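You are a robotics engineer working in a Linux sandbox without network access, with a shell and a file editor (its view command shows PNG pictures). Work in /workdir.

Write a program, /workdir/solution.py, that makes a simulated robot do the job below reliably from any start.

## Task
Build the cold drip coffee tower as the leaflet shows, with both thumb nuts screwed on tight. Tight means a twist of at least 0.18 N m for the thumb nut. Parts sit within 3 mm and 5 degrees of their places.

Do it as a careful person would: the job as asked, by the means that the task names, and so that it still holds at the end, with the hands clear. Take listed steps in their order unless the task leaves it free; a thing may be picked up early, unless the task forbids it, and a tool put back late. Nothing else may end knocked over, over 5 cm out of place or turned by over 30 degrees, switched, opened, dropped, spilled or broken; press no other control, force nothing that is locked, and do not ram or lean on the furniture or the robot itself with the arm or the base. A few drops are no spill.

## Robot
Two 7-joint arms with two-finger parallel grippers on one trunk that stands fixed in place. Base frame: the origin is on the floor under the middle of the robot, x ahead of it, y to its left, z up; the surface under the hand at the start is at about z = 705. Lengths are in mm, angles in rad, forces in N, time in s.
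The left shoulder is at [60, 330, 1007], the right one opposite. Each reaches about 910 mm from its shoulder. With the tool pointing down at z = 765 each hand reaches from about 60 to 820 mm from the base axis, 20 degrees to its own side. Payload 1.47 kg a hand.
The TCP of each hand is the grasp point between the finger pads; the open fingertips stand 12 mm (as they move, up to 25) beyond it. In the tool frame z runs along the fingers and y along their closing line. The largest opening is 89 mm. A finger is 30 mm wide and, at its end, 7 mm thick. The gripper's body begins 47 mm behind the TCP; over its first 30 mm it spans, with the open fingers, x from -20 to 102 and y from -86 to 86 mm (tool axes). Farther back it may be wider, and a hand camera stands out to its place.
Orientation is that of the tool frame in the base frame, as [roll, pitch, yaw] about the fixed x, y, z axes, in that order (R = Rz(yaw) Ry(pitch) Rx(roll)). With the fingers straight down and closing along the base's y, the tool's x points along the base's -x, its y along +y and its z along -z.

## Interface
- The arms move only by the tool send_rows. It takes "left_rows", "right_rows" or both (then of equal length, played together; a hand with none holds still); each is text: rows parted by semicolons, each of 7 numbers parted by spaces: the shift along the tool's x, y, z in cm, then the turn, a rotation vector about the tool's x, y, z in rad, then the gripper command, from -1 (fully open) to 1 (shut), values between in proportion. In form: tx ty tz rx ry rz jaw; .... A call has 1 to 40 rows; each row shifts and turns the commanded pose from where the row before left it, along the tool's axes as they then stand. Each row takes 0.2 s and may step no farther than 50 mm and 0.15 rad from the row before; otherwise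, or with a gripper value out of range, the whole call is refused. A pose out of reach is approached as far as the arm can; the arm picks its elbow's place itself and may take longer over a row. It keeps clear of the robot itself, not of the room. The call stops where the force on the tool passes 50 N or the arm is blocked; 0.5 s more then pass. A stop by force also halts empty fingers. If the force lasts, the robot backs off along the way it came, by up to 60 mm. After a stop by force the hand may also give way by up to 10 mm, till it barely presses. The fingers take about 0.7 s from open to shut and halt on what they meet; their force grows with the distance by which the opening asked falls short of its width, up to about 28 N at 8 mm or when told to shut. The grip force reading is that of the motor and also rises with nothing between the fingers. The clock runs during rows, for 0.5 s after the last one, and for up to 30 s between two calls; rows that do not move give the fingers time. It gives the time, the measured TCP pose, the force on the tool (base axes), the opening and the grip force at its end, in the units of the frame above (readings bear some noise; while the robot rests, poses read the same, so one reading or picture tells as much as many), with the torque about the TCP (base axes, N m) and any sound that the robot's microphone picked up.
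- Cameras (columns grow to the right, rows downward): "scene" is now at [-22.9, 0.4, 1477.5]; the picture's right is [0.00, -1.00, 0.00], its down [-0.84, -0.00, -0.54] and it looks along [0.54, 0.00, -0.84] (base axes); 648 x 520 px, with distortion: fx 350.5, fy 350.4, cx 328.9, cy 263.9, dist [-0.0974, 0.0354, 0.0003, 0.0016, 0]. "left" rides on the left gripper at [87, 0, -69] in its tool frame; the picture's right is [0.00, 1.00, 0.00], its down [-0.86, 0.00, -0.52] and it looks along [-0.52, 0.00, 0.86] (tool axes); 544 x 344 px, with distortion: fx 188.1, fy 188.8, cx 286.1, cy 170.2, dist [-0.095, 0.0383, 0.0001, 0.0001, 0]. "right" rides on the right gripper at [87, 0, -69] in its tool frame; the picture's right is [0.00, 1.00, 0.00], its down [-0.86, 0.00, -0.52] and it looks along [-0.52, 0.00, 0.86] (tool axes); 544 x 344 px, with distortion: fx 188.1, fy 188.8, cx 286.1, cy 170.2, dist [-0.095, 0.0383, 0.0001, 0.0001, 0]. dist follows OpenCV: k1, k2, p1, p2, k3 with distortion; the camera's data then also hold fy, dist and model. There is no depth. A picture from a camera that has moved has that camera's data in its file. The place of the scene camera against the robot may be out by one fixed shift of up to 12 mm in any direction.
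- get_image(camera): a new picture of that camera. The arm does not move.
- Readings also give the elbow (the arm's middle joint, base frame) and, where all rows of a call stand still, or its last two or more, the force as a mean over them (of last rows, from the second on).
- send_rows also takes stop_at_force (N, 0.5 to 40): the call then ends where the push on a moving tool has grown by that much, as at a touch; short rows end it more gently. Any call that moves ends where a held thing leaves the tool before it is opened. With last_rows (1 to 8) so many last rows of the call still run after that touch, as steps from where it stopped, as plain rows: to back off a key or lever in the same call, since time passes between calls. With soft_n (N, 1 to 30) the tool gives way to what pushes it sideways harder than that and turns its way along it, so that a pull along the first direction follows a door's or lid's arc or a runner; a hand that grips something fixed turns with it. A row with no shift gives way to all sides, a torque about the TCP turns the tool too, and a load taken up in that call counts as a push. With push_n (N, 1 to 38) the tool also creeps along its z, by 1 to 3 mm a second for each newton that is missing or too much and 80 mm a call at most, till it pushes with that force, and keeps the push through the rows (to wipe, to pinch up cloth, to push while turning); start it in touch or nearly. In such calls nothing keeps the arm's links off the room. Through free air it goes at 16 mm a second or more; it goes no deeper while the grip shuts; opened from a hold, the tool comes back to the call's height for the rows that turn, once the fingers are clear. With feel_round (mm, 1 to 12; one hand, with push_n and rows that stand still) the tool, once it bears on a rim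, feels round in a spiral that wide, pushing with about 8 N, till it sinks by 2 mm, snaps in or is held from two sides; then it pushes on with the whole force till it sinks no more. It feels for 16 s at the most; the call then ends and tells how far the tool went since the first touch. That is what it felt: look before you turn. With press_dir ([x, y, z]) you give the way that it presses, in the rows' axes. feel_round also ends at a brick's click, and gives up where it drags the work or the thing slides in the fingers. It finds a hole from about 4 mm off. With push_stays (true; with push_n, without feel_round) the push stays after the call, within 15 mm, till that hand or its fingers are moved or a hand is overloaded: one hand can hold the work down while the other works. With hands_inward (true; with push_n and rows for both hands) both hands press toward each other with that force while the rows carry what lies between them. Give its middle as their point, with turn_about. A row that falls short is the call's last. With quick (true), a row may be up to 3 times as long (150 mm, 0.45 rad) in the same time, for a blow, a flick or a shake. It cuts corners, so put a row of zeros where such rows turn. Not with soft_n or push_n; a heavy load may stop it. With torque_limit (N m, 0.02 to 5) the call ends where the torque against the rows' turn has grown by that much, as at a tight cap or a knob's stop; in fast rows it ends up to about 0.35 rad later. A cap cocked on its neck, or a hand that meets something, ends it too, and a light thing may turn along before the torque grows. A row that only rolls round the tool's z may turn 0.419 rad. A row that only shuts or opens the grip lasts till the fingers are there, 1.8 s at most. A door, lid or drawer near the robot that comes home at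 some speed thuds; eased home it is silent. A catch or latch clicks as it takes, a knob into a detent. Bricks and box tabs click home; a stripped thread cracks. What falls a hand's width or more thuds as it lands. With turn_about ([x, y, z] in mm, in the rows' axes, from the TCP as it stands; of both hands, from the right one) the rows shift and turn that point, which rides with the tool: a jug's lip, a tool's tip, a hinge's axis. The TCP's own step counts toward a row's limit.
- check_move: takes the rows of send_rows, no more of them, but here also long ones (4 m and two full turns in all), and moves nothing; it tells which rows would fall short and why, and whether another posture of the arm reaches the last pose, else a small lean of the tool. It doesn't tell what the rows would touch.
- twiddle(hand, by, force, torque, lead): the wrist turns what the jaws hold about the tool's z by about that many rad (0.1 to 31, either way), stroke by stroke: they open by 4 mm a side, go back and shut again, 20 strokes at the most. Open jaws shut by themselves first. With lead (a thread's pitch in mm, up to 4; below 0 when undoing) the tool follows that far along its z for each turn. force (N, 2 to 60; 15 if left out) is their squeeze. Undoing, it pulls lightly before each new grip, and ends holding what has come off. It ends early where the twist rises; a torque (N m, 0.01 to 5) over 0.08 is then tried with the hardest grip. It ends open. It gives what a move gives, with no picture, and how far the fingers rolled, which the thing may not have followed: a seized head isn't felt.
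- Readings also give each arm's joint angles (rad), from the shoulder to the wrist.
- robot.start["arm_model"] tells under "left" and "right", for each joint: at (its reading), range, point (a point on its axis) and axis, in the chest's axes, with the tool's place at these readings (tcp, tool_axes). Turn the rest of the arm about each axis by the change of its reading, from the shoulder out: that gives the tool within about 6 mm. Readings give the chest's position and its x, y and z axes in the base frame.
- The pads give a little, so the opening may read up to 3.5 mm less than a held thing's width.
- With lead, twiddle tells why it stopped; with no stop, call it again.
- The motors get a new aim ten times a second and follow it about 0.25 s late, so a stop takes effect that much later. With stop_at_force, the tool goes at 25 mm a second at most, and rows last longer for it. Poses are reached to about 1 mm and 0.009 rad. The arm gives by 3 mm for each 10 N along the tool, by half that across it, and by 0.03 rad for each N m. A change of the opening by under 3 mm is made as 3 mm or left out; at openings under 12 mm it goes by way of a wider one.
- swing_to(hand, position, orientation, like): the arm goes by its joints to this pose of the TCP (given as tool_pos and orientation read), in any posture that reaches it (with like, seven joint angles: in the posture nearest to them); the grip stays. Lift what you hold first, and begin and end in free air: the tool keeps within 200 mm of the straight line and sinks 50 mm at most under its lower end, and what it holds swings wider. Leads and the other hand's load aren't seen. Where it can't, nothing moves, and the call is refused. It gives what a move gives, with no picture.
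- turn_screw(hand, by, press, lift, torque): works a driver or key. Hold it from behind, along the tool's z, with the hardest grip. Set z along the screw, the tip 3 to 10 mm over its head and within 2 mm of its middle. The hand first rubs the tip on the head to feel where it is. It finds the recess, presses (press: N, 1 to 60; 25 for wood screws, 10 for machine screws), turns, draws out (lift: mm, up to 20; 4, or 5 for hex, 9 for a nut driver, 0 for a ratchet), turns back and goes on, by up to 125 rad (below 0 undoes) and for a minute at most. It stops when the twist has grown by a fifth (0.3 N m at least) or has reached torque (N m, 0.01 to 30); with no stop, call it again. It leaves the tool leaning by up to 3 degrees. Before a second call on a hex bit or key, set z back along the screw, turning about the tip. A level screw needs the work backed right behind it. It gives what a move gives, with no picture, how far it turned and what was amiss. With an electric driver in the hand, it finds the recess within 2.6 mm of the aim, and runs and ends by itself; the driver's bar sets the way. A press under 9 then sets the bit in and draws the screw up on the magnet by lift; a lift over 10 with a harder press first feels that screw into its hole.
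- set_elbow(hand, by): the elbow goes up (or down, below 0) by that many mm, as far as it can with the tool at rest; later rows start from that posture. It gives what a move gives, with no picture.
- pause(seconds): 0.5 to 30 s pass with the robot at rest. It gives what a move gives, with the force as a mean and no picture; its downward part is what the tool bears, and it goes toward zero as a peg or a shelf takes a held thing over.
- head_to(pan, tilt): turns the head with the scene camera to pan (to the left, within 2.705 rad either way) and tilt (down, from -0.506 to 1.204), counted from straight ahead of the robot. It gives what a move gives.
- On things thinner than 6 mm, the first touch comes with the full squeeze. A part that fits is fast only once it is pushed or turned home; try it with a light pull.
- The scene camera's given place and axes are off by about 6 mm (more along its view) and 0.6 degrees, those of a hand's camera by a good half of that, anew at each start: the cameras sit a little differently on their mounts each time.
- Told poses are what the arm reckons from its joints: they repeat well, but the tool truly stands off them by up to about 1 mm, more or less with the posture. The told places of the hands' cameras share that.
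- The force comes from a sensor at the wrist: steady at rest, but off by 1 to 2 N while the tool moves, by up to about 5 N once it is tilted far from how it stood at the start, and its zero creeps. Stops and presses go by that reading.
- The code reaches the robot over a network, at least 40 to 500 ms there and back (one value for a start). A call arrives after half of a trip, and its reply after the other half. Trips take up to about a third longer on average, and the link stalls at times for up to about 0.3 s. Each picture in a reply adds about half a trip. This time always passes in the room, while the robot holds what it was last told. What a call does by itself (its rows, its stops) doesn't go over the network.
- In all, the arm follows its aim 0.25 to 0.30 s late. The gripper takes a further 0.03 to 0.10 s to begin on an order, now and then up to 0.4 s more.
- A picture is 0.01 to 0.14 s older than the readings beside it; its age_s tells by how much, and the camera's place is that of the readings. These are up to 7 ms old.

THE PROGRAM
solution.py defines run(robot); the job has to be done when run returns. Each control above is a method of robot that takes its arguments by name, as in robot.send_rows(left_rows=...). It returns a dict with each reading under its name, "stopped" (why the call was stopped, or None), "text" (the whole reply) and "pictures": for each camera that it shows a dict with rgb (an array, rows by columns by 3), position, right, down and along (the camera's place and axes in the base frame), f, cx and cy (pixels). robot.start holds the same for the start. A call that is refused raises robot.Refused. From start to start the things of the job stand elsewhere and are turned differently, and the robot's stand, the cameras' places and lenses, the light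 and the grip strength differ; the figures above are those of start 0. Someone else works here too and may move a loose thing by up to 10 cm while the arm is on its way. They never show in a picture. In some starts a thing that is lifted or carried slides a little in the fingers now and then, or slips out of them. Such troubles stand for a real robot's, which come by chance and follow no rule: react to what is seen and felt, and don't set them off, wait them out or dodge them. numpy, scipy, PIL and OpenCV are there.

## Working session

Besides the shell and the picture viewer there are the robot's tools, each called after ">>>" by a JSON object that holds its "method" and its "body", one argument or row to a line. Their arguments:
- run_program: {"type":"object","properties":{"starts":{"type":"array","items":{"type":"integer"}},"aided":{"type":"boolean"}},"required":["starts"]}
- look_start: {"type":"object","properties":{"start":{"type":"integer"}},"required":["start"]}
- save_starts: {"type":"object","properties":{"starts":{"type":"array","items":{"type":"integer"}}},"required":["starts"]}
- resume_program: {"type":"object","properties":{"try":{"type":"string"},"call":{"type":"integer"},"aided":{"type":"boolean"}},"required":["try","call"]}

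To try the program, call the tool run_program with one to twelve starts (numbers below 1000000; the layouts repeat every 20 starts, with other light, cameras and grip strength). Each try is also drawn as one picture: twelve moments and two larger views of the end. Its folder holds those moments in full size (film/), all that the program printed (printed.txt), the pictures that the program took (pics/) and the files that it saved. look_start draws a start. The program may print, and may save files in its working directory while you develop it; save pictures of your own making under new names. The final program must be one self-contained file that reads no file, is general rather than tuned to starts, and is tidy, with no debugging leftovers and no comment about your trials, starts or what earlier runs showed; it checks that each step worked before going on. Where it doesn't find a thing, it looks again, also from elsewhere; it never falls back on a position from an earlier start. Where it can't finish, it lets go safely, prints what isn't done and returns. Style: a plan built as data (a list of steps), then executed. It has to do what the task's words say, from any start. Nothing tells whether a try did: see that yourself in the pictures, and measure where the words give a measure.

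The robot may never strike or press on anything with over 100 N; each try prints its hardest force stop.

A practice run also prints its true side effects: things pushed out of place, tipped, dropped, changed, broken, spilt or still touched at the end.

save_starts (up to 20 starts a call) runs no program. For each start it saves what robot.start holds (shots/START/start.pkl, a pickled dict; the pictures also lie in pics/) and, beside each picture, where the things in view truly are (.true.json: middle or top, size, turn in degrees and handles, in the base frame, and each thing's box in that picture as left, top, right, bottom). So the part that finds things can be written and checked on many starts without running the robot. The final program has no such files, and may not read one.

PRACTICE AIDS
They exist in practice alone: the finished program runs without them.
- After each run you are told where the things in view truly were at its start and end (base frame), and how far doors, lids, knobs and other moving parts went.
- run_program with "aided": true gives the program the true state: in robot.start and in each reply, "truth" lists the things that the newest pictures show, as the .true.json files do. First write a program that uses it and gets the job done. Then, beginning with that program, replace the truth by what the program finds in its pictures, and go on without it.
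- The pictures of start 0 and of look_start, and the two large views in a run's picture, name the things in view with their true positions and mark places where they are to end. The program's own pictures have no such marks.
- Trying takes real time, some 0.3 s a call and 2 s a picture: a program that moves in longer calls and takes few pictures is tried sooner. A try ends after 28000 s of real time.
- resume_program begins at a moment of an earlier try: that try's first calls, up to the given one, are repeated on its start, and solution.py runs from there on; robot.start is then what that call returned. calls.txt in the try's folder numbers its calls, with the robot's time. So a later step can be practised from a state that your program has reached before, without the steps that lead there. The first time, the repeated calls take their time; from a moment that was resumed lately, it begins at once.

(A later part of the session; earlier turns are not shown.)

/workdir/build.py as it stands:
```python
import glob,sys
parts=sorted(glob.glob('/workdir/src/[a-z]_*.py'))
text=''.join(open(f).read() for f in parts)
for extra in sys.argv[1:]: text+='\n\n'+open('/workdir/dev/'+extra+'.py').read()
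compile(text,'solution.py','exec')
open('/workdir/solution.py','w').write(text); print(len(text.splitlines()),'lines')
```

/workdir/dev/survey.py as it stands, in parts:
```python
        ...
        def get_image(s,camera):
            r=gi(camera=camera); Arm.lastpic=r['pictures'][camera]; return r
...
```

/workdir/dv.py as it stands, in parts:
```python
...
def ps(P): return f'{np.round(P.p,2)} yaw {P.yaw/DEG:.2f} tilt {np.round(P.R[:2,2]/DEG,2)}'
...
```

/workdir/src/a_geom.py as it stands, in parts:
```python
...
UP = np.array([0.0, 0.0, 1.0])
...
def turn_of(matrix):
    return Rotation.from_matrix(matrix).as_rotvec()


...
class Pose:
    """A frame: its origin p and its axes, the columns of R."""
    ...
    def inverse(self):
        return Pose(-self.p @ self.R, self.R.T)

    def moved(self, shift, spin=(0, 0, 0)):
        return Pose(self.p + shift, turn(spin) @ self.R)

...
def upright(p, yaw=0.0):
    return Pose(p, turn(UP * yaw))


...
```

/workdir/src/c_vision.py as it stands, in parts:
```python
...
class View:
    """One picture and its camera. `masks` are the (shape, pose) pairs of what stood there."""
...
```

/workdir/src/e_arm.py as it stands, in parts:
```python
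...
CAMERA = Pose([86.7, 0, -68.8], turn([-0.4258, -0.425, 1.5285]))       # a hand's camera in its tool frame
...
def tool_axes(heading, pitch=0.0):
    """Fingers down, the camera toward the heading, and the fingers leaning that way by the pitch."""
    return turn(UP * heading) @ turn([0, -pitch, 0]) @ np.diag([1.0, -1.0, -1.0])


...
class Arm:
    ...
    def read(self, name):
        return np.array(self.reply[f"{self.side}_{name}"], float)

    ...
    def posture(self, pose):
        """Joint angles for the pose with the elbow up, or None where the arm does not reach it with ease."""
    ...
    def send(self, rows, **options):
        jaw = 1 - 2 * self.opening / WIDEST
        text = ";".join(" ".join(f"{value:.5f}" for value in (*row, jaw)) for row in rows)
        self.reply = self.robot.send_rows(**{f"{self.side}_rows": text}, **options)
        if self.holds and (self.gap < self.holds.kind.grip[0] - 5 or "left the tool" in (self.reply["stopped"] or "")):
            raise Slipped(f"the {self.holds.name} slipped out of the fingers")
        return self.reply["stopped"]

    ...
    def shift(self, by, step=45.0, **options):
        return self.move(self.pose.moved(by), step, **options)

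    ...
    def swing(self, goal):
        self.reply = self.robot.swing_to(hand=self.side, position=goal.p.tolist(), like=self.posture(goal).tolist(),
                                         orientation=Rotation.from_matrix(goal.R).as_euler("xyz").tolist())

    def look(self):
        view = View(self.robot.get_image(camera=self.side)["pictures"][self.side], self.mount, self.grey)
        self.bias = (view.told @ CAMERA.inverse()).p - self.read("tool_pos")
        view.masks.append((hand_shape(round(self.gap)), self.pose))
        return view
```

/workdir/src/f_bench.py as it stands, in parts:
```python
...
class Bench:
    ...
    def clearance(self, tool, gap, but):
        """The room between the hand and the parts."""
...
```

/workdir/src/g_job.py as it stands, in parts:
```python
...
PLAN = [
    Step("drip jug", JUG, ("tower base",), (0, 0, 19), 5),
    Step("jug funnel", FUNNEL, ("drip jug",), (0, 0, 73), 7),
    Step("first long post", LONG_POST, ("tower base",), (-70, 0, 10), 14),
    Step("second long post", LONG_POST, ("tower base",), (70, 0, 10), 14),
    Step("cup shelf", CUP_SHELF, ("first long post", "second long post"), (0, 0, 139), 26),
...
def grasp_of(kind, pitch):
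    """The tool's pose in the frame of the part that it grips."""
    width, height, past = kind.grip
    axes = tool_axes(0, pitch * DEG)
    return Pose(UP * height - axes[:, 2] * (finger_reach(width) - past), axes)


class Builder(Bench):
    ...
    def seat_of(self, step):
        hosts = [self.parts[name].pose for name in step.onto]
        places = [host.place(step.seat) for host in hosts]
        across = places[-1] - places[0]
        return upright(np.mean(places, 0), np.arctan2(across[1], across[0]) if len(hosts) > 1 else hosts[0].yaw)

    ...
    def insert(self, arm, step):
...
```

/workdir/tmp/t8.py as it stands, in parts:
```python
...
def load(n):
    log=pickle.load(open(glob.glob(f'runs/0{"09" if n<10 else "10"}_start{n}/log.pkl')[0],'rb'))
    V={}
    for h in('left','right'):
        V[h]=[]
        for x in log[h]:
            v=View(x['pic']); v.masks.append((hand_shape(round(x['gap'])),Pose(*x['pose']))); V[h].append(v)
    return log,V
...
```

```bash
cd /workdir && ls runs runs/011* && cat runs/011*/trace.txt | cut -c1-210 | tail -130; cat lib.py | head -60; cat mont.py
```

```text
runs:
002_start17
003_start0
004_start0
005_start0
006_start0
007_start0
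008_start15
009_start0
009_start1
009_start2
009_start3
009_start4
009_start5
009_start6
009_start7
009_start8
009_start9
010_start10
010_start11
010_start12
010_start13
010_start14
010_start15
010_start16
010_start17
010_start18
010_start19
011_start1

runs/011_start1:
calls.txt
film
film.png
log.pkl
pics
printed.txt
solution.py
trace.txt
  seat d [-0.  0. -0.] [459.9  26.5 796.8] y-0.9 t[0. 0.] 
   92 send l [453.9  28.  854.7] F[-0.2  0.1 -1. ] T[ 10. -70. -40.] gap 54.0 j6 0.2 el 1294   
   93 send l [453.8  27.8 841.3] F[-0.4  0.1 -0.4] T[ 40. -50. -10.] gap 54.0 j6 0.2 el 1291   
   94 look
  held d [-0. -0. -0.] [-0.   0.2  0. ] is [459.3  26.2 810.4] y-16.1 t[ 0.4 -0.2] [np.float64(0.34)]
  seat d [ 0.  -0.1 -0.2] [459.9  26.4 796.6] y-0.9 t[0. 0.] 
   95 send l [454.9  27.9 837.3] F[-0.3 -0.1 -0.7] T[ 50. -80. -10.] gap 54.0 j6 0.2 el 1289   
  lined up, off [ 0.5 -0.1 -0.1]
   96 send l [454.5  28.  830.7] F[ 0.1 -0.3 -0.2] T[ 80.  20. -10.] gap 54.0 j6 0.1 el 1288 {'stop_at_force': 3}  
  lowered to 3.3 for 3 
   97 send l [454.6  27.8 826.6] F[ 0.4 -0.6  2. ] T[120. -70. -30.] gap 54.0 j6 0.1 el 1286 {'stop_at_force': 3}  
  lowered to -0.8 for -2.5 
   98 send l [454.6  28.  824.5] F[-0.2 -0.3 -0.5] T[ 70. -70.   0.] gap 64.0 j6 0.1 el 1286   
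   99 send l [454.4  28.6 870.2] F[ 0.2  0.1 -0.5] T[ 20. -20. -50.] gap 64.0 j6 0.2 el 1297   
   100 send l [454.5  28.6 870.2] F[ 0.1  0.2 -0.2] T[ 20.   0. -50.] gap 88.8 j6 0.2 el 1297   
   101 look
  placed [460.4  26.5 796. ] y-16.1 t[-0. -0.] off [ 0.5  0.1 -0.5] [np.float64(0.49)]
== first long post at call 101
  choose ('right', 0, 82, 89)
   102 send l [454.2  28.8 887.7] F[-0.5 -0.1 -0.7] T[  50. -120.  -10.] gap 88.8 j6 0.2 el 1300   
   103 send l [ 378.8  426.4 1089.3] F[-0.3  0.   0.1] T[ 10. -60.   0.] gap 88.8 j6 1.4 el 1240   
   104 swin l [ 380.5  426.5 1089.4] F[ 0.  -0.1 -0.2] T[ 40. -10.   0.] gap 88.8 j6 1.3 el 1275   
   105 send r [ 526.3 -252.4  981.4] F[-0.3  0.2  0.6] T[-20. -40.   0.] gap 88.8 j6 1.1 el 1300   
   106 send r [ 526.2 -252.4  981.5] F[-0.2  0.1  0.4] T[-20. -40.   0.] gap 40.5 j6 1.1 el 1300   
   107 look
  track first long post True moved [-0.3 -0.3  0.3] [ 525.5 -252.7  708. ] y82.4 t[-0.  -0.1] [np.float64(0.28), np.float64(0.23), np.float64(0.26)]
   108 send r [ 526.5 -252.3  911.5] F[-0.1  0.1  0.6] T[-10. -30.   0.] gap 40.5 j6 0.9 el 1296 {'stop_at_force': 6}  
   109 look
  track first long post True moved [-0.2 -0.3  0.8] [ 525.3 -253.   708.8] y83.0 t[-0.1  0. ] [np.float64(0.38), np.float64(0.18), np.float64(0.27)]
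   110 send r [ 525.9 -252.2  841.2] F[0.  0.1 0.5] T[-10. -20.   0.] gap 40.5 j6 0.8 el 1285 {'stop_at_force': 6}  
   111 look
  track first long post True moved [-0.1 -0.2 -0.1] [ 525.2 -253.2  708.7] y82.6 t[-0.1  0. ] [np.float64(0.46), np.float64(0.28), np.float64(0.21)]
   112 send r [ 525.9 -252.2  841.5] F[0.  0.  0.6] T[-10. -30.   0.] gap 24.0 j6 0.8 el 1285   
   113 send r [ 526.2 -252.5  865.8] F[-0.2  0.   0. ] T[  0. -40.   0.] gap 24.0 j6 0.8 el 1290   
   114 send r [ 526.1 -252.4 1024. ] F[-0.1  0.  -0.1] T[  0. -20.   0.] gap 24.0 j6 1.3 el 1301   
   115 send r [ 458.6  -41.5 1022.3] F[-0.1  0.   0.1] T[  0. -30. -10.] gap 24.0 j6 1.3 el 1297   
   116 send r [459.4 -42.1 906.5] F[-0.1  0.1  0.1] T[-10. -20.   0.] gap 24.0 j6 1.0 el 1289   
   117 look
  held d [ 0.3 -0.4  0.9] [ 0.2 -0.2 -0.1] is [458.9 -43.9 775. ] y88.6 t[-0.1 -0.2] [np.float64(0.63)]
  seat d [ 0.1 -0.  -0.2] [458.2 -43.  715.1] y88.6 t[0. 0.] 
   118 send r [458.7 -41.2 906.7] F[-0.1  0.   0.1] T[ 10. -30.   0.] gap 24.0 j6 1.0 el 1289   
   119 send r [459.2 -40.5 881.8] F[ 0.   0.2 -0.1] T[-30. -10.   0.] gap 24.0 j6 0.9 el 1286   
   120 look
  held d [-0.3 -0.2  0.5] [-0.3  0.2 -0. ] is [458.8 -42.2 750. ] y88.6 t[-0.   0.1] [np.float64(0.55)]
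  seat d [ 0.2  0.1 -0.2] [458.4 -42.9 715. ] y88.7 t[0. 0.] 
   121 send r [458.3 -41.6 881.5] F[-0.1  0.1  0. ] T[-10. -20.   0.] gap 24.0 j6 0.9 el 1286   
   122 send r [458.3 -41.7 868.3] F[0.1 0.1 0. ] T[-10.   0. -10.] gap 24.0 j6 0.9 el 1284   
   123 look
  held d [-0.  -0.   0.2] [-0.1 -0.  -0. ] is [457.7 -43.6 736.9] y88.5 t[-0.   0.1] [np.float64(0.57)]
  seat d [ 0.1  0.1 -0.1] [458.5 -42.8 714.8] y88.7 t[0. 0.] 
   124 send r [459.5 -40.5 863.8] F[ 0.   0.  -0.1] T[0. 0. 0.] gap 24.0 j6 0.8 el 1282   
  lined up, off [0.4 0.4 0.5]
   125 send r [459.5 -41.2 859.2] F[-0.3 -0.3  0.8] T[-60. -10.  10.] gap 24.0 j6 0.8 el 1281 {'stop_at_force': 3} stopped in row 8 (right hand): the force on the tool changed by as much as was asked; the comma
  lowered to 12.9 for 10 STOP
   126 send r [459.8 -40.8 863.4] F[ 0.   0.1 -0.1] T[-10. -10.   0.] gap 24.0 j6 0.8 el 1282   
  lined up, off [-0.3  0.1  0.1]
   127 send r [459.7 -41.  859.3] F[-0.2 -0.2  0.6] T[-40.  10.  10.] gap 24.0 j6 0.8 el 1281 {'stop_at_force': 3} stopped in row 8 (right hand): the force on the tool changed by as much as was asked; the comma
  lowered to 13.0 for 10 STOP
   128 send r [459.6 -40.8 863.3] F[ 0.   0.1 -0.2] T[-10. -20. -10.] gap 24.0 j6 0.8 el 1282   
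   129 send r [458.7 -40.7 863. ] F[-0.1  0.  -0.2] T[  0. -20. -10.] gap 24.0 j6 0.8 el 1282   
  lined up, off [ 0.4  0.2 -0.3]
   130 send r [458.7 -41.  856.3] F[-0.1 -0.2  0.3] T[-40. -40.   0.] gap 24.0 j6 0.8 el 1281 {'stop_at_force': 3}  
  lowered to 10.0 for 10 
   131 send r [458.8 -40.5 851. ] F[ 0.4 -0.8 -0.1] T[-110.  -90.   10.] gap 24.0 j6 0.8 el 1280 {'stop_at_force': 5}  
  lowered to 4.8 for 4.5 
   132 send r [458.7 -41.1 846.5] F[-0.1  0.   0.6] T[-20. -60.   0.] gap 24.0 j6 0.8 el 1279 {'stop_at_force': 3} stopped in row 8 (right hand): the force on the tool changed by as much as was asked; the comma
  lowered to 0.2 for -2.5 STOP
   133 send r [458.7 -41.1 846.4] F[-0.3  0.1  0.6] T[-20. -50.   0.] gap 34.0 j6 0.8 el 1279   
   134 send r [458.6 -40.5 891.2] F[-0.1  0.2  0.3] T[-30. -20.   0.] gap 34.0 j6 0.9 el 1287   
   135 send r [458.6 -40.5 890.9] F[-0.1  0.2  0.4] T[-20. -30.   0.] gap 88.8 j6 0.9 el 1287   
   136 look
  placed [457.8 -43.  714.5] y88.0 t[0.  0.3] off [-0.7 -0.1 -0.3] [np.float64(0.5)]
== second long post at call 136
  choose ('right', 0, -8, 89)
   137 send r [458.2 -40.1 927.5] F[-0.2  0.1  0.4] T[-10. -40.   0.] gap 88.8 j6 1.0 el 1292   
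   138 send r [ 535.8 -183.2  980.8] F[-0.3  0.2  0.4] T[-30. -60.  10.] gap 88.8 j6 1.2 el 1295   
   139 send r [ 535.6 -182.9  980.9] F[-0.2  0.2  0.4] T[-30. -50.   0.] gap 40.0 j6 1.2 el 1295   
   140 look
  track second long post True moved [-0.7 -0.6  0.5] [ 533.7 -183.7  708. ] y-8.2 t[ 0.1 -0. ] [np.float64(0.6), np.float64(0.11), np.float64(0.06)]
   141 send r [ 533.5 -182.8  912.2] F[-0.2  0.2  0.7] T[-30. -40.   0.] gap 40.0 j6 1.0 el 1290 {'stop_at_force': 6}  
   142 look
  track second long post True moved [-0.2 -0.1  0.2] [ 533.5 -183.9  708.2] y-8.1 t[ 0.2 -0. ] [np.float64(0.54), np.float64(0.05), np.float64(0.19)]
   143 send r [ 535.  -183.2  840.5] F[-0.2  0.   0.6] T[  0. -50.   0.] gap 40.0 j6 0.8 el 1276 {'stop_at_force': 6}  
   144 look
  track second long post True moved [-0.   0.1  0.2] [ 533.5 -183.7  708.4] y-7.9 t[ 0.2 -0. ] [np.float64(0.5), np.float64(0.08), np.float64(0.11)]
   145 send r [ 535.  -183.1  840.5] F[-0.3  0.1  0.6] T[ 30. -60.   0.] gap 24.0 j6 0.8 el 1276   
   146 send r [ 534.9 -183.3  865.8] F[-0.1  0.  -0.2] T[  0. -30.   0.] gap 24.0 j6 0.9 el 1282   
   147 send r [ 535.2 -183.3 1029.3] F[-0.2  0.1 -0.1] T[-10. -40.   0.] gap 24.0 j6 1.3 el 1296   
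   148 send r [ 463.4   97.4 1029.9] F[-0.4 -0.1  0.1] T[ 30. -70.   0.] gap 24.0 j6 1.4 el 1254   
   149 send r [461.9  97.8 905.4] F[-0.4  0.1  0.1] T[  0. -60.   0.] gap 24.0 j6 1.1 el 1246   
   150 look
  held d [ 0.5 -0.2 -0. ] [ 0.  -0.3 -0.1] is [462.6  96.7 773.7] y88.6 t[-0.6 -0. ] [np.float64(0.7)]
  seat d [-0.  -0.1 -0. ] [461.6  97.1 714.5] y88.7 t[0. 0.] 
   151 send r [463.2  98.  906. ] F[-0.3  0.   0. ] T[ 10. -50.   0.] gap 24.0 j6 1.1 el 1244   
   152 send r [462.7  98.2 880. ] F[-0.1  0.1  0.3] T[-20. -30.   0.] gap 24.0 j6 1.0 el 1239   
   153 look
  held d [ 0.  -0.3  0.1] [-0.1  0.   0. ] is [461.5  96.7 747.7] y88.7 t[0.2 0. ] [np.float64(0.61)]
  seat d [-0.1 -0.2  0.1] [461.5  96.9 714.6] y88.7 t[0. 0.] 
   154 send r [462.7  98.2 879.8] F[-0.3 -0.1  0.1] T[ 10. -50.   0.] gap 24.0 j6 1.0 el 1239   
   155 send r [462.4  98.2 869. ] F[-0.2 -0.2 -0.1] T[ 30. -40.   0.] gap 24.0 j6 1.0 el 1237   
   156 look
  held d [-0.1  0.1  0.2] [-0.  0.  0.] is [461.7  96.6 737.6] y88.7 t[-0.1  0.3] [np.float64(0.62)]
  seat d [-0.1 -0.2  0.1] [461.5  96.7 714.7] y88.7 t[0. 0.] 
   157 send r [462.5  98.7 863.3] F[-0.3  0.   0.1] T[ 20. -60.   0.] gap 24.0 j6 1.0 el 1235   
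   158 send r [462.4  97.2 863. ] F[-0.2  0.1  0. ] T[-10. -40.  10.] gap 24.0 j6 1.0 el 1236   
   159 send r [462.4  98.2 862.8] F[-0.2  0.   0.1] T[  0. -40.  10.] gap 24.0 j6 1.0 el 1236   
  lined up, off [ 0.2  0.2 -0.3]
   160 send r [462.3  97.6 857.8] F[-0.4 -0.3  0.8] T[-20. -10.  10.] gap 24.0 j6 1.0 el 1234 {'stop_at_force': 3} stopped in row 8 (right hand): the force on the tool changed by as much as was asked; the comma
  lowered to 11.7 for 10 STOP
   161 send r [462.4  98.3 863. ] F[-0.2 -0.1  0.2] T[ 10. -50.   0.] gap 24.0 j6 1.0 el 1236   
   162 send r [463.4  98.1 863.6] F[-0.2  0.   0.1] T[ 10. -50.   0.] gap 24.0 j6 1.0 el 1235   
  lined up, off [0.2 0.1 0.5]
   163 send r [463.1  98.3 858.2] F[-0.5 -0.1  1. ] T[20. 20. 10.] gap 24.0 j6 1.0 el 1234 {'stop_at_force': 3} stopped in row 9 (right hand): the force on the tool changed by as much as was asked; the commande
  lowered to 12.1 for 10 STOP
   164 send r [463.2  98.4 863.2] F[-0.2  0.   0.1] T[  0. -40.   0.] gap 24.0 j6 1.0 el 1235   
   165 send r [460.8  97.9 863. ] F[0.1 0.  0.1] T[ 20. -10.   0.] gap 24.0 j6 1.0 el 1236   
  lined up, off [-0.4 -0.1 -0.1]
   166 send r [461.7  97.9 858. ] F[ 0.  -0.4  2.9] T[-50. -50.  10.] gap 24.0 j6 1.0 el 1235 {'stop_at_force': 3}  
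  lowered to 11.9 for 10 
   167 send r [461.6  97.9 849.1] F[ 0.5 -0.4  0.7] T[-30. -90.  10.] gap 24.0 j6 1.0 el 1232 {'stop_at_force': 5}  
  lowered to 3.0 for 4.5 
   168 send r [461.6  97.7 845.2] F[ 0.3 -0.1  0.8] T[ 10. -90.  10.] gap 24.0 j6 0.9 el 1232 {'stop_at_force': 3} stopped in row 7 (right hand): the force on the tool changed by as much as was asked; the comma
  lowered to -0.9 for -2.5 STOP
   169 send r [461.7  97.7 845.2] F[-0.1 -0.1  0.7] T[ 20. -30.   0.] gap 34.0 j6 1.0 el 1232   
   170 send r [461.   98.6 890.6] F[-0.2 -0.1  0.4] T[  0. -40.   0.] gap 34.0 j6 1.1 el 1242   
   171 send r [461.   98.4 890.2] F[-0.2  0.   0.6] T[ 10. -50.   0.] gap 88.5 j6 1.1 el 1242   
   172 look
  placed [461.1  96.7 713.9] y88.6 t[-0.1  0.3] off [-0.3  0.  -0.7] [np.float64(0.55)]
== cup shelf at call 172
  choose None
import numpy as np, cv2, json, pickle
from scipy.spatial.transform import Rotation as Rot
def project(p, X):
    X=np.atleast_2d(X)-p['position']
    z=X@p['along']; x=X@p['right']/z; y=X@p['down']/z
    k1,k2,p1,p2,k3=p['dist']; r2=x*x+y*y; g=1+k1*r2+k2*r2*r2+k3*r2**3
    xd=x*g+2*p1*x*y+p2*(r2+2*x*x); yd=y*g+p1*(r2+2*y*y)+2*p2*x*y
    return np.stack([p['f']*xd+p['cx'],p['fy']*yd+p['cy']],1)
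def rays(p, uv):
    K=np.array([[p['f'],0,p['cx']],[0,p['fy'],p['cy']],[0,0,1.]])
    n=cv2.undistortPointsIter(np.array(uv,float).reshape(-1,1,2),K,np.array(p['dist'],float),None,None,(3,50,1e-9)).reshape(-1,2)
    return n[:,:1]*p['right']+n[:,1:]*p['down']+p['along']
def onplane(p,uv,z):
    d=rays(p,uv); return p['position']+d*((z-p['position'][2])/d[:,2:])
def loadpic(path):
    p=json.load(open(path[:-4]+'.json'))
    for k in ('position','right','down','along','dist'): p[k]=np.array(p[k],float)
    p['rgb']=cv2.imread(path)[:,:,::-1].copy()
    return p
def tri(obs):
    A=np.zeros((3,3));b=np.zeros(3)
    for p,uv in obs:
        d=rays(p,[uv])[0]; d/=np.linalg.norm(d); M=np.eye(3)-np.outer(d,d); A+=M; b+=M@p['position']
    return np.linalg.solve(A,b)
import glob
def pic(run,i):
    return loadpic(glob.glob(f'/workdir/runs/{run}_*/pics/{int(i):03d}_*.png')[0])
def ortho(p,o,u,v,ur,vr,s=5,grid=10,gain=1.0):
    """plane through o, picture right = u, picture up = v"""
    o,u,v=[np.array(a,float) for a in (o,u,v)]
    U,V=np.meshgrid(np.arange(ur[0],ur[1],1/s),np.arange(vr[1],vr[0],-1/s))
    uv=project(p,o+U.reshape(-1,1)*u+V.reshape(-1,1)*v).astype(np.float32)
    im=cv2.remap(p['rgb'],uv[:,0].reshape(U.shape),uv[:,1].reshape(U.shape),cv2.INTER_CUBIC)[:,:,::-1].copy()
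    im=np.clip(255*(im/255.)**(1/gain),0,255).astype(np.uint8)
    if grid:
        for a in np.arange(np.ceil(ur[0]/grid)*grid,ur[1],grid):
            x=int(round((a-ur[0])*s)); cv2.putText(im,str(int(a)),(x-8,10),0,0.35,(0,255,255),1)
            for b in np.arange(np.ceil(vr[0]/grid)*grid,vr[1],grid):
                y=int(round((vr[1]-b)*s)); cv2.drawMarker(im,(x,y),(0,255,0),cv2.MARKER_CROSS,5,1)
        for b in np.arange(np.ceil(vr[0]/grid)*grid,vr[1],grid):
            cv2.putText(im,str(int(b)),(0,int((vr[1]-b)*s)+4),0,0.35,(0,255,255),1)
    return im
def stack(rows,name='/workdir/tmp/a.png'):
    out=[]
    for r in rows:
        h=max(i.shape[0] for i in r)
        out.append(np.hstack([cv2.copyMakeBorder(i,0,h-i.shape[0]+2,0,2,cv2.BORDER_CONSTANT) for i in r]))
    w=max(i.shape[1] for i in out)
    cv2.imwrite(name,np.vstack([cv2.copyMakeBorder(i,0,0,0,w-i.shape[1],cv2.BORDER_CONSTANT) for i in out]))
def dirs(deg):
    a=np.radians(deg); return np.array([np.cos(a),np.sin(a),0]),np.array([-np.sin(a),np.cos(a),0])
import sys,cv2,numpy as np,glob
# mont.py run cols scale idx...
run=glob.glob(f'runs/{sys.argv[1]}_*')[0]; cols=int(sys.argv[2]); sc=float(sys.argv[3])
ims=[]
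for i in sys.argv[4:]:
    f=glob.glob(f'{run}/pics/{int(i):03d}_*.png')[0]; im=cv2.imread(f)
    if 'scene' not in f: im=im[::-1,::-1].copy()
    else: im=cv2.resize(im[:410],(544,344))
    im=cv2.resize(im,None,fx=sc,fy=sc,interpolation=cv2.INTER_CUBIC)
    cv2.putText(im,i,(5,20),0,0.7,(0,255,255),2); ims.append(im)
while len(ims)%cols: ims.append(np.zeros_like(ims[0]))
cv2.imwrite('tmp/a.png',np.vstack([np.hstack(ims[j:j+cols]) for j in range(0,len(ims),cols)]))
```

View /workdir/start0/pics/000_scene.png

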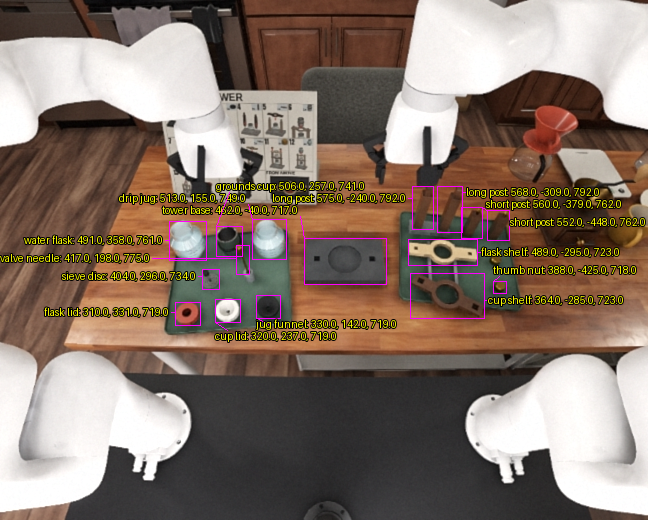

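```bash
cd /workdir && cat > tmp/u1.py <<'E'
import sys; sys.path.insert(0,'/workdir')
from dv import *
L=pickle.load(open('runs/011_start1/log.pkl','rb'))
class R: start=pickle.load(open('shots/1/start.pkl','rb'))
b=Builder(R); st=L['states']['cup shelf']
for k,(p,Rm,pl) in st['parts'].items(): b.parts[k].pose,b.parts[k].placed=Pose(p,Rm),pl; print(k,ps(b.parts[k].pose))
step=PLAN[4]; part=b.parts[step.name]
for pose in (part.pose,b.seat_of(step)):
  for spin in (0,np.pi):
    t=pose@upright((0,0,0),spin); tool=t@grasp_of(part.kind,0)
    print(ps(t),[round(b.clearance(tool.moved(UP*u),92,[part]),1) for u in (0,25,50,80)],[a.posture(tool) is not None for a in b.arms])
E
python3 tmp/u1.py; ls runs/011_start1/pics | tail -3
```

```text
tower base [459.92  26.69 704.8 ] yaw 88.72 tilt [-0.1  0.1]
drip jug [460.42  26.44 723.57] yaw -0.89 tilt [-0.38 -0.03]
jug funnel [460.39  26.53 796.04] yaw -16.14 tilt [-0.01 -0.01]
first long post [457.83 -42.96 714.53] yaw 88.02 tilt [0.01 0.26]
second long post [461.13  96.74 713.95] yaw 88.63 tilt [-0.08  0.28]
cup shelf [ 363.3  -227.16  715.36] yaw 82.77 tilt [ 0.69 -0.  ]
grounds cup [544.57 295.44 708.23] yaw 9.91 tilt [-0.52  0.06]
sieve disc [447.37 345.18 709.3 ] yaw -33.31 tilt [-0.53 -0.29]
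cup lid [356.9  295.02 708.43] yaw -2.03 tilt [0.67 0.26]
first short post [ 516.65 -323.02  708.2 ] yaw -8.75 tilt [-0.21  0.09]
second short post [ 507.78 -392.46  709.02] yaw 82.41 tilt [-0.09  0.09]
flask shelf [ 446.55 -237.97  715.28] yaw 82.81 tilt [-1.18  0.35]
first thumb nut [ 424.07 -375.68  708.93] yaw 4.82 tilt [-0.47 -0.15]
second thumb nut [ 345.69 -366.03  707.89] yaw -22.66 tilt [-0.35 -0.47]
water flask [540.32 397.11 709.19] yaw -0.33 tilt [-0.42 -0.14]
valve needle [448.42 245.58 707.95] yaw 0.68 tilt [1.36 0.38]
flask lid [356.92 390.17 707.21] yaw -14.26 tilt [-0.68  0.04]
[ 363.3  -227.16  715.36] yaw 82.77 tilt [ 0.69 -0.  ] [np.float64(-5.7), np.float64(19.0), np.float64(44.0), np.float64(73.9)] [True, True]
[ 363.3  -227.16  715.36] yaw -97.23 tilt [ 0.69 -0.  ] [np.float64(-5.7), np.float64(19.0), np.float64(44.0), np.float64(73.9)] [True, True]
[459.4   27.56 853.24] yaw 88.74 tilt [0. 0.] [np.float64(45.9), np.float64(60.3), np.float64(67.6), 100.0] [True, True]
[459.4   27.56 853.24] yaw -91.26 tilt [0. 0.] [np.float64(45.4), np.float64(60.3), np.float64(67.6), 100.0] [True, True]
186_right.png
203_right.json
203_right.png
```

View /workdir/runs/011_start1/film.png

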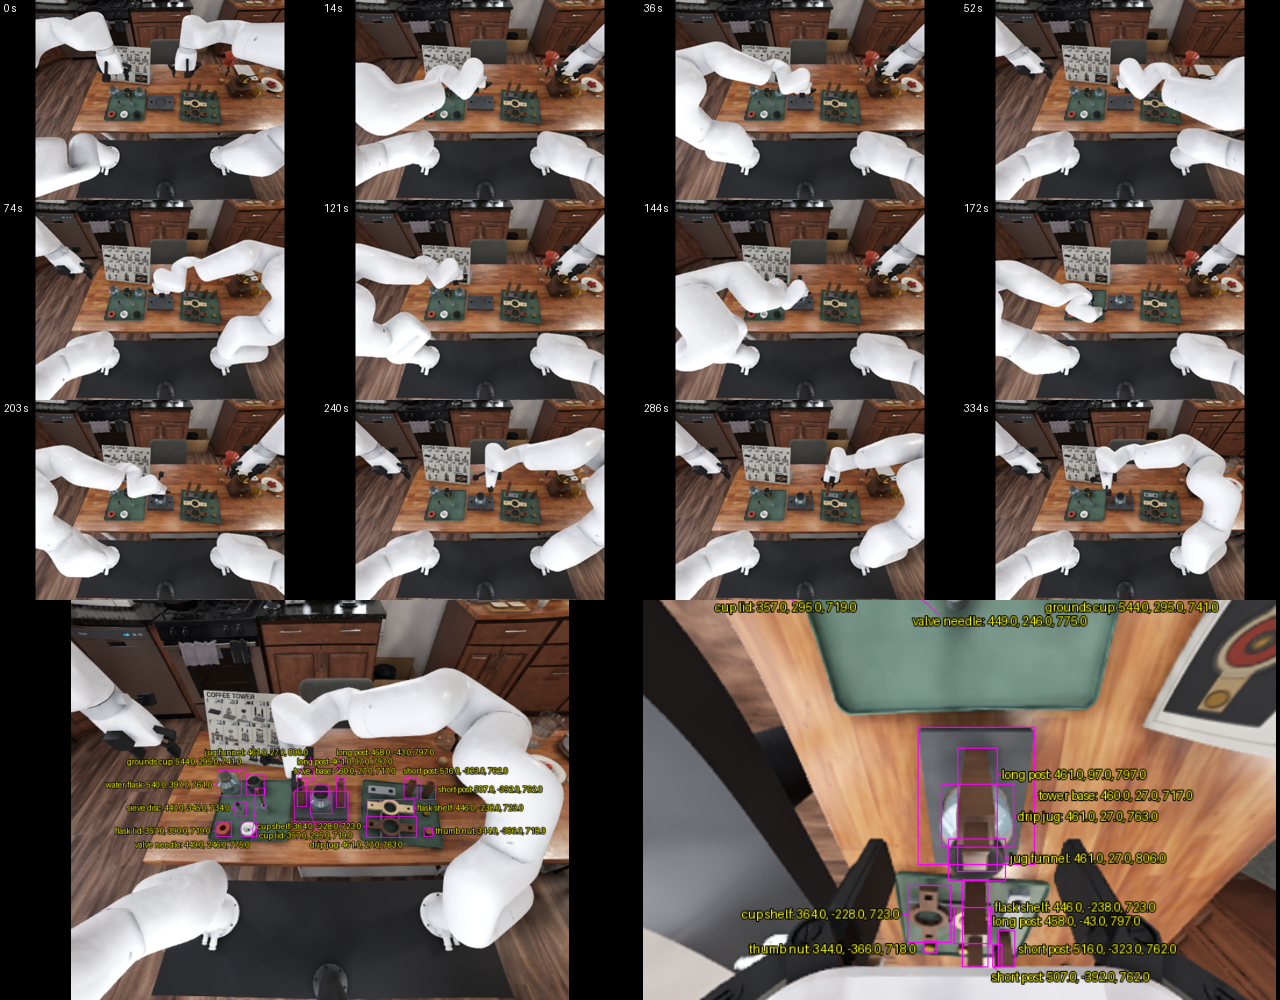

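```bash
cd /workdir && cat dev_motion.py | head -60; ls tmp | head -80; ls runs/005_start0 runs/006_start0; head -c 2500 runs/005_start0/printed.txt
```

```text
import numpy as np, pickle, time
from scipy.spatial.transform import Rotation as Rot
def rotz(a): return Rot.from_euler('z',a).as_matrix()
def tool_frame(az,pitch=0.):
    """camera side faces azimuth az; fingers lean by pitch toward az"""
    return rotz(az)@Rot.from_euler('y',-pitch).as_matrix()@np.diag([1.,-1,-1])
class Arm:
    def __init__(s,robot,side):
        s.robot=robot;s.side=side;s.r=robot.start;s.jaw=-1;s.log=[]
        m=robot.start['arm_model'][side]; s.m={k:np.array(v,float) for k,v in m.items()}
        s.chest=np.array(robot.start['chest position'])
    @property
    def p(s): return np.array(s.r[s.side+'_tool_pos'],float)
    @property
    def R(s): return Rot.from_euler('xyz',s.r[s.side+'_orientation']).as_matrix()
    @property
    def q(s): return np.array(s.r[s.side+'_joint angles'])
    def fk(s,q):
        R=np.eye(3);t=np.zeros(3);ax=[];pt=[]
        for a,c,d in zip(s.m['axis'],s.m['point'],q-s.m['at']):
            ax.append(R@a);pt.append(R@c+t+s.chest)
            Q=Rot.from_rotvec(a*d).as_matrix(); t=t+R@(c-Q@c); R=R@Q
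        return R@s.m['tcp']+t+s.chest,R@s.m['tool_axes'].T,np.array(ax),np.array(pt)
    def ik(s,p,R):
        sh=s.m['point'][0]+s.chest
        az=np.arctan2(p[1]-sh[1],p[0]-sh[0])
        q=np.array([az*s.m['axis'][0][2],0.2,0,1.8,0,1.2,0])
        for i in range(100):
            P,Q,ax,pt=s.fk(q)
            e=np.r_[p-P,300*Rot.from_matrix(R@Q.T).as_rotvec()]
            J=np.vstack([np.cross(ax,P-pt).T,300*ax.T]); J[:,2]=0
            d=J.T@np.linalg.solve(J@J.T+100*np.eye(6),e)
            q=q+d/max(1,np.abs(d).max()/0.3)
            if np.abs(e).max()<0.1: return q
        return None
    def send(s,rows,**k):
        s.r=s.robot.send_rows(**{s.side+'_rows':';'.join(' '.join(f'{v:.5f}' for v in r) for r in rows)},**k)
        if s.r['stopped']: print('STOP',s.r['stopped'])
        return s.r
    def go(s,p,R=None,step=45,rest=2,**k):
        p0,R0=s.p,s.R; p=np.array(p,float); R=R0 if R is None else R
        rv=Rot.from_matrix(R0.T@R).as_rotvec()
        n=int(max(1,np.ceil(np.linalg.norm(p-p0)/step),np.ceil(np.linalg.norm(rv)/0.14)))
        rows=[];Q=R0
        for i in range(n):
            rows.append([*(Q.T@(p-p0)/n/10),*(rv/n),s.jaw]); Q=Q@Rot.from_rotvec(rv/n).as_matrix()
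        s.send(rows+[[0]*6+[s.jaw]]*rest,**k)
        s.show('go',p,R)
    def show(s,t,p=None,R=None):
        e='' if p is None else f"err {np.round(s.p-p,1)} {np.round(1000*Rot.from_matrix(s.R@R.T).as_rotvec())}"
        print(t,s.side,s.p,e,'q',np.round(s.q,2),'F',s.r[s.side+'_wrist_force'],'gap',s.r[s.side+'_finger_gap'],s.r[s.side+'_grip_force'],'t',s.r['clock'])
    def swing(s,p,R):
        p=np.array(p,float);q=s.ik(p,R); print('ik',np.round(q,2))
        s.r=s.robot.swing_to(hand=s.side,position=list(p),orientation=list(Rot.from_matrix(R).as_euler('xyz')),like=list(q))
        s.show('swing',p,R)
    def grip(s,gap):
        s.jaw=1-2*gap/89; s.send([[0]*6+[s.jaw]]+[[0]*6+[s.jaw]]*2); s.show(f'grip {gap}')
    def pic(s,tag='',other=None):
        r=s.robot.get_image(camera=s.side); s.log.append(dict(tag=tag,pic=r['pictures'][s.side],p=s.p,R=s.R,gap=s.r[s.side+'_finger_gap'],r=(other or s).r,truth=r.get('truth')))
a.png
b.png
cal.pkl
m0.png
m1.png
m2.png
mount0.pkl
o1.txt
o2.txt
t1.py
t10.py
t11.py
t12.py
t13.py
t14.py
t15.py
t2.py
t3.py
t4.py
t5.py
t6.py
t7.py
t8.py
t9.py
u1.py
runs/005_start0:
calls.txt
film
film.png
log.pkl
pics
printed.txt
solution.py

runs/006_start0:
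calls.txt
film
film.png
pics
printed.txt
solution.py
ik [-0.   -0.47  0.    2.16 -0.    1.45 -0.  ]
swing left [ 399.9  329.7 1080.1] err [-0.1 -0.3  0.1] [ 2. -2.  2.] q [ 0.   -0.47 -0.    2.16 -0.    1.45  0.  ] F [0.0, 0.1, 0.4] gap 88.9 0.0 t 3.7
ik [ 0.   -0.47  0.    2.16  0.    1.45  0.  ]
swing right [ 400.2 -330.3 1080.4] err [ 0.2 -0.3  0.4] [-4. -2. -3.] q [-0.   -0.47  0.    2.16 -0.    1.44  0.  ] F [-0.1, -0.4, -0.1] gap 88.9 0.1 t 7.3
go right [438.9 -59.  900.1] err [-1.1  1.   0.1] [ 2.  2. -2.] q [ 0.21  0.07  0.41  2.16 -0.03  0.91  0.65] F [0.1, -0.4, 0.3] gap 88.9 0.2 t 9.9
go right [439.7 -59.7 900.2] err [-0.3  0.3  0.2] [2. 4. 7.] q [ 0.21  0.07  0.41  2.16 -0.03  0.91  0.64] F [0.1, -0.4, 0.2] gap 88.9 0.1 t 11.2
go right [439.7 -60.6 899.9] err [-0.3 -0.6 -0.1] [ 2. -7. -2.] q [ 0.21  0.07  0.41  2.17 -0.04  0.9   0.65] F [0.0, -0.3, 0.2] gap 88.9 0.1 t 12.5
go right [440.8 -59.6 900.1] err [0.8 0.4 0.1] [ 2.  2. -2.] q [ 0.21  0.08  0.41  2.16 -0.04  0.91  0.64] F [-0.1, -0.4, 0.1] gap 88.9 0.1 t 13.8
go right [439.8 -59.5 900.2] err [-0.5  0.5  0.2] [ 2.  2. -2.] q [ 0.21  0.07  0.41  2.16 -0.03  0.91  0.64] F [-0.2, -0.3, 0.1] gap 88.9 0.0 t 15.0
go right [440.9 -60.4 900.1] err [ 0.3 -0.4  0.1] [-7.  2.  7.] q [ 0.21  0.08  0.41  2.15 -0.04  0.92  0.64] F [0.1, -0.1, 0.1] gap 88.9 0.1 t 16.3
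go right [440.7 -59.8 900.3] err [ 0.1 -0.1  0.3] [ 2. -7. -2.] q [ 0.21  0.07  0.41  2.17 -0.04  0.9   0.65] F [0.1, -0.4, 0.0] gap 88.9 0.1 t 17.5
go right [440.  -59.6 900.2] err [-0.6  0.4  0.2] [ 2.  2. -2.] q [ 0.21  0.08  0.41  2.16 -0.03  0.91  0.64] F [0.1, -0.2, 0.2] gap 88.9 0.0 t 18.8
go right [440.  -60.5 899.3] err [ 0.  -0.5 -0.7] [ 2.  2. -2.] q [ 0.21  0.07  0.41  2.17 -0.03  0.91  0.64] F [0.1, -0.2, 0.1] gap 88.9 0.1 t 20.1
go right [440.4 -60.2 889.7] err [ 0.4 -0.2 -0.3] [ 2.  4. -2.] q [ 0.21  0.09  0.41  2.18 -0.04  0.88  0.65] F [0.2, -0.4, 0.1] gap 88.9 0.1 t 21.4
go right [439.6 -60.  880.7] err [-0.4  0.   0.7] [-7. -7.  7.] q [ 0.22  0.1   0.41  2.19 -0.07  0.86  0.66] F [0.0, 0.0, 0.2] gap 88.9 0.1 t 22.6
go right [439.5 -59.3 899.7] err [-0.5  0.7 -0.3] [ 2.  2. -2.] q [ 0.22  0.08  0.41  2.16 -0.03  0.91  0.65] F [0.0, -0.3, 0.1] gap 88.9 0.0 t 23.9
go right [442.  -40.1 838. ] err [ 0.5 -0.1 -0. ] [ 2.  2. -2.] q [ 0.26  0.23  0.4   2.18 -0.13  0.76  0.74] F [0.1, -0.3, -0.1] gap 88.9 0.1 t 25.4
go right [405.9 -40.6 894.5] err [-0.1 -0.6  0. ] [-1. -4.  1.] q [ 0.32 -0.11  0.44  2.47 -0.38  0.55  1.07] F [0.1, -0.2, -0.2] gap 88.9 0.2 t 27.2
go right [382.8 
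```

```bash
cd /workdir && cat > dev/lattice.py <<'E'
def run(robot):
    np.set_printoptions(precision=2, suppress=True, linewidth=200)
    a = Arm(robot, 'right')
    a.swing(Pose([450, -200, 1000], tool_axes(0.3, 0.2)))
    def show(tag):
        v = View(robot.get_image(camera='right')['pictures']['right']); t = v.told @ CAMERA.inverse()
        out.append(f'{tag} {t.p} {a.read("tool_pos") - t.p} {turn_of(t.R @ R0.T) * 1000} {a.read("orientation")}')
    out = []; R0 = tool_axes(0.3, 0.2); show('0')
    for k in range(12):
        a.send([np.r_[R0.T @ [0.025, 0, 0], 0, 0, 0], np.zeros(6)]); show('x')
    for k in range(8):
        a.send([np.r_[R0.T @ [0, 0.025, -0.025], 0, 0, 0], np.zeros(6)]); show('yz')
    for k in range(12):
        a.send([np.r_[0, 0, 0, R0.T @ [0, 0, 0.002]], np.zeros(6)]); show('rz')
    for k in range(10):
        a.send([np.r_[0, 0, 0, R0.T @ [0.002, 0, 0]], np.zeros(6)]); show('rx')
    open('out.txt', 'w').write('\n'.join(out))
E
python3 build.py lattice
```

```text
1107 lines
```

>>> {"method": "run_program", "body": {
  "starts": [1],
  "aided": true
}}

```text
start 1: the program ran to its end; ended at 91 s after 86 calls; force stops 0; side effects: none; picture: runs/012_start1/film.png
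truly, at the start (base frame, mm): tower base middle [460.0, 27.0, 717.0], turned -91.0 degrees; long post middle [534.0, -184.0, 792.0], turned -97.0 degrees; short post middle [516.0, -323.0, 762.0], turned -97.0 degrees; long post middle [525.0, -253.0, 792.0], turned -97.0 degrees; short post middle [507.0, -392.0, 762.0], turned -97.0 degrees; drip jug middle [540.0, 193.0, 749.0], turned -90.0 degrees; jug funnel middle [357.0, 200.0, 719.0], turned -90.0 degrees; cup shelf middle [364.0, -228.0, 723.0], turned -97.0 degrees; grounds cup middle [544.0, 295.0, 741.0], turned -90.0 degrees; sieve disc middle [447.0, 345.0, 734.0], turned -90.0 degrees; cup lid middle [357.0, 295.0, 719.0], turned -90.0 degrees; flask shelf middle [446.0, -238.0, 723.0], turned -97.0 degrees; water flask middle [540.0, 397.0, 761.0], turned -90.0 degrees; valve needle middle [449.0, 246.0, 775.0], turned -90.0 degrees; flask lid middle [357.0, 390.0, 719.0], turned -90.0 degrees; thumb nut middle [344.0, -366.0, 718.0], turned -97.0 degrees
truly, at the end (base frame, mm): tower base middle [460.0, 27.0, 717.0], turned -91.0 degrees; long post middle [534.0, -184.0, 792.0], turned -97.0 degrees; short post middle [516.0, -323.0, 762.0], turned -97.0 degrees; long post middle [525.0, -253.0, 792.0], turned -97.0 degrees; short post middle [507.0, -392.0, 762.0], turned -97.0 degrees; drip jug middle [540.0, 193.0, 749.0], turned -90.0 degrees; jug funnel middle [357.0, 200.0, 719.0], turned -90.0 degrees; cup shelf middle [364.0, -228.0, 723.0], turned -97.0 degrees; grounds cup middle [544.0, 295.0, 741.0], turned -90.0 degrees; sieve disc middle [447.0, 345.0, 734.0], turned -90.0 degrees; cup lid middle [357.0, 295.0, 719.0], turned -90.0 degrees; flask shelf middle [446.0, -238.0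, 723.0], turned -97.0 degrees; water flask middle [540.0, 397.0, 761.0], turned -90.0 degrees; valve needle middle [449.0, 246.0, 775.0], turned -90.0 degrees; flask lid middle [357.0, 390.0, 719.0], turned -90.0 degrees; thumb nut middle [344.0, -366.0, 718.0], turned -97.0 degrees
```

```bash
cd /workdir && cat runs/012*/out.txt | cut -c1-100
```

```text
0 [ 449.41 -200.02 1000.17] [ 0.79 -0.18 -0.17] [ 1.29  0.67 -0.57] [-3.14 -0.2   0.3 ]
x [ 449.4  -200.13 1000.17] [ 0.9   0.43 -0.27] [ 1.29  0.79 -0.47] [-3.14 -0.2   0.3 ]
x [ 449.4  -200.13 1000.17] [ 0.9   0.43 -0.27] [ 1.29  0.79 -0.47] [-3.14 -0.2   0.3 ]
x [ 449.4  -200.13 1000.17] [ 0.9   0.43 -0.27] [ 1.29  0.79 -0.47] [-3.14 -0.2   0.3 ]
x [ 450.6  -200.12 1000.07] [0.8  0.52 0.03] [ 1.58  0.84 -0.27] [-3.14 -0.2   0.3 ]
x [ 450.61 -200.12 1000.07] [ 0.69  0.52 -0.07] [ 1.58  0.84 -0.22] [-3.14 -0.2   0.3 ]
x [ 450.61 -200.12 1000.07] [ 0.69  0.52 -0.07] [ 1.58  0.82 -0.27] [-3.14 -0.2   0.3 ]
x [ 450.61 -200.12 1000.07] [ 0.69  0.52 -0.07] [ 1.53  0.82 -0.27] [-3.14 -0.2   0.3 ]
x [ 451.23 -200.55 1000.36] [ 0.57  0.65 -0.16] [ 1.13  0.48 -0.35] [-3.14 -0.2   0.3 ]
x [ 451.23 -200.55 1000.36] [ 0.67  0.55 -0.16] [ 1.18  0.5  -0.35] [-3.14 -0.2   0.3 ]
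x [ 451.23 -200.55 1000.36] [ 0.67  0.55 -0.16] [ 1.13  0.48 -0.35] [-3.14 -0.2   0.3 ]
x [ 451.23 -200.54 1000.35] [ 0.67  0.54 -0.15] [ 1.19  0.48 -0.4 ] [-3.14 -0.2   0.3 ]
x [ 451.89 -200.63 1000.29] [ 1.11  0.43 -0.29] [ 1.39  1.01 -0.29] [-3.14 -0.2   0.3 ]
yz [ 451.89 -200.63 1000.29] [ 1.01  0.43 -0.29] [ 1.4   0.99 -0.29] [-3.14 -0.2   0.3 ]
yz [ 451.89 -200.63 1000.29] [ 1.01  0.43 -0.29] [ 1.44  1.02 -0.29] [-3.14 -0.2   0.3 ]
yz [ 451.89 -200.63 1000.29] [ 1.01  0.43 -0.29] [ 1.44  1.02 -0.29] [-3.14 -0.2   0.3 ]
yz [ 452.12 -200.43  999.16] [ 0.68  0.23 -0.16] [ 1.46  0.7  -0.25] [-3.14 -0.2   0.3 ]
yz [ 452.2  -199.63  999.17] [0.7  0.53 0.13] [ 1.4   0.81 -0.39] [-3.14 -0.2   0.3 ]
yz [ 452.11 -199.63  999.17] [0.79 0.53 0.13] [ 1.36  0.79 -0.39] [-3.14 -0.2   0.3 ]
yz [ 452.21 -199.45  998.18] [ 0.49  0.35 -0.08] [ 1.03  0.78 -0.49] [-3.14 -0.2   0.3 ]
yz [ 452.21 -199.45  998.17] [0.49 0.45 0.13] [ 1.04  0.67 -0.5 ] [-3.14 -0.2   0.3 ]
rz [ 452.22 -199.45  998.17] [0.48 0.35 0.13] [ 0.99  0.65 -0.49] [-3.14 -0.2   0.3 ]
rz [ 452.21 -199.45  998.17] [0.49 0.35 0.13] [ 1.04  0.67 -0.5 ] [-3.14 -0.2   0.3 ]
rz [ 452.22 -199.45  998.17] [0.48 0.35 0.13] [ 1.04  0.67 -0.46] [-3.14 -0.2   0.3 ]
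rz [ 452.   -199.63  998.27] [0.7  0.53 0.03] [1.26 0.71 8.35] [-3.14 -0.2   0.31]
rz [ 452.   -199.73  998.27] [0.8  0.63 0.03] [1.26 0.71 8.35] [-3.14 -0.2   0.31]
rz [ 452.   -199.73  998.27] [0.8  0.63 0.03] [1.26 0.71 8.35] [-3.14 -0.2   0.31]
rz [ 452.   -199.73  998.27] [0.8  0.63 0.03] [1.26 0.71 8.35] [-3.14 -0.2   0.31]
rz [ 452.1  -199.53  998.46] [ 0.7   0.43 -0.16] [ 1.35  0.6  17.22] [-3.14 -0.2   0.32]
rz [ 452.1  -199.53  998.46] [ 0.7   0.43 -0.16] [ 1.35  0.6  17.22] [-3.14 -0.2   0.32]
rz [ 452.1  -199.53  998.46] [ 0.7   0.43 -0.16] [ 1.3   0.6  17.24] [-3.14 -0.2   0.32]
rz [ 452.1  -199.53  998.46] [ 0.7   0.43 -0.16] [ 1.35  0.6  17.22] [-3.14 -0.2   0.32]
rz [ 452.1  -199.53  998.46] [ 0.7   0.43 -0.16] [ 1.35  0.6  17.22] [-3.14 -0.2   0.32]
rx [ 452.1  -199.52  998.46] [ 0.7   0.42 -0.16] [ 1.33  0.6  17.13] [-3.14 -0.2   0.32]
rx [ 452.1  -199.52  998.46] [ 0.7   0.42 -0.16] [ 1.33  0.6  17.13] [-3.14 -0.2   0.32]
rx [ 452.1  -199.53  998.46] [ 0.7   0.43 -0.16] [ 1.35  0.6  17.22] [-3.14 -0.2   0.32]
rx [ 452.55 -198.89  998.43] [0.45 0.49 0.07] [ 7.07  0.58 23.85] [-3.13 -0.2   0.32]
rx [ 452.45 -198.89  998.43] [ 0.55  0.49 -0.03] [ 7.07  0.57 23.78] [-3.13 -0.2   0.32]
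rx [ 452.44 -198.89  998.44] [ 0.56  0.49 -0.04] [ 7.06  0.63 23.85] [-3.13 -0.2   0.32]
rx [ 452.17 -198.94  998.42] [ 0.73  0.44 -0.02] [15.76  0.16 23.6 ] [-3.13 -0.2   0.32]
rx [ 452.16 -198.94  998.43] [ 0.84  0.44 -0.03] [15.74  0.22 23.6 ] [-3.13 -0.2   0.32]
rx [ 452.16 -198.94  998.43] [ 0.84  0.44 -0.03] [15.74  0.22 23.6 ] [-3.13 -0.2   0.32]
rx [ 452.16 -198.94  998.43] [ 0.84  0.44 -0.03] [15.74  0.22 23.6 ] [-3.13 -0.2   0.32]
```

```bash
cd /workdir && sed -n '120,127p' runs/011_start1/calls.txt | cut -c1-150; cat > dev/scan.py <<'E'
import pickle
def run(robot):
    np.set_printoptions(precision=1, suppress=True, linewidth=200)
    L = pickle.load(open('/workdir/runs/011_start1/log.pkl', 'rb')) if False else None
    class S:
        start = {**MODEL, **robot.start}; send_rows = robot.send_rows; get_image = robot.get_image
    a = Arm(S, 'right'); a.opening = 0.0; a.send([np.zeros(6)]); a.look()
    P0 = a.pose; out = [f'P0 {P0.p}']
    cur = np.zeros(3)
    for dx, dy in [(x, 0) for x in (-4, -3, -2, -1, 0, 1, 2, 3)] + [(-1, y) for y in (-3, -2, -1, 1, 2, 3)]:
        a.shift(P0.p + [dx, dy, 0] - a.pose.p)
        s = a.shift(UP * -10, 1.0, stop_at_force=8); a.look()
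        out.append(f'{dx} {dy} at {a.pose.p - P0.p} F {a.force} T {a.read("ft_torque") * 1000} {bool(s)}')
        a.shift(UP * (P0.p[2] - a.pose.p[2]), 5)
    print('\n'.join(out))
E
python3 - <<'E'
import pickle,numpy as np
L=pickle.load(open('/workdir/runs/011_start1/log.pkl','rb'))
import json
def pl(x):
    if isinstance(x,dict): return {k:pl(v) for k,v in x.items()}
    return np.array(x).tolist()
open('/workdir/dev/model.py','w').write('MODEL = '+repr(pl(L['model']))+'\n')
E
python3 build.py model scan
```

```text
120 242.0 s get_image
121 243.7 s send_rows
122 245.1 s send_rows
123 245.5 s get_image
124 247.2 s send_rows
125 249.8 s send_rows
126 251.2 s send_rows
127 253.7 s send_rows
1108 lines
```

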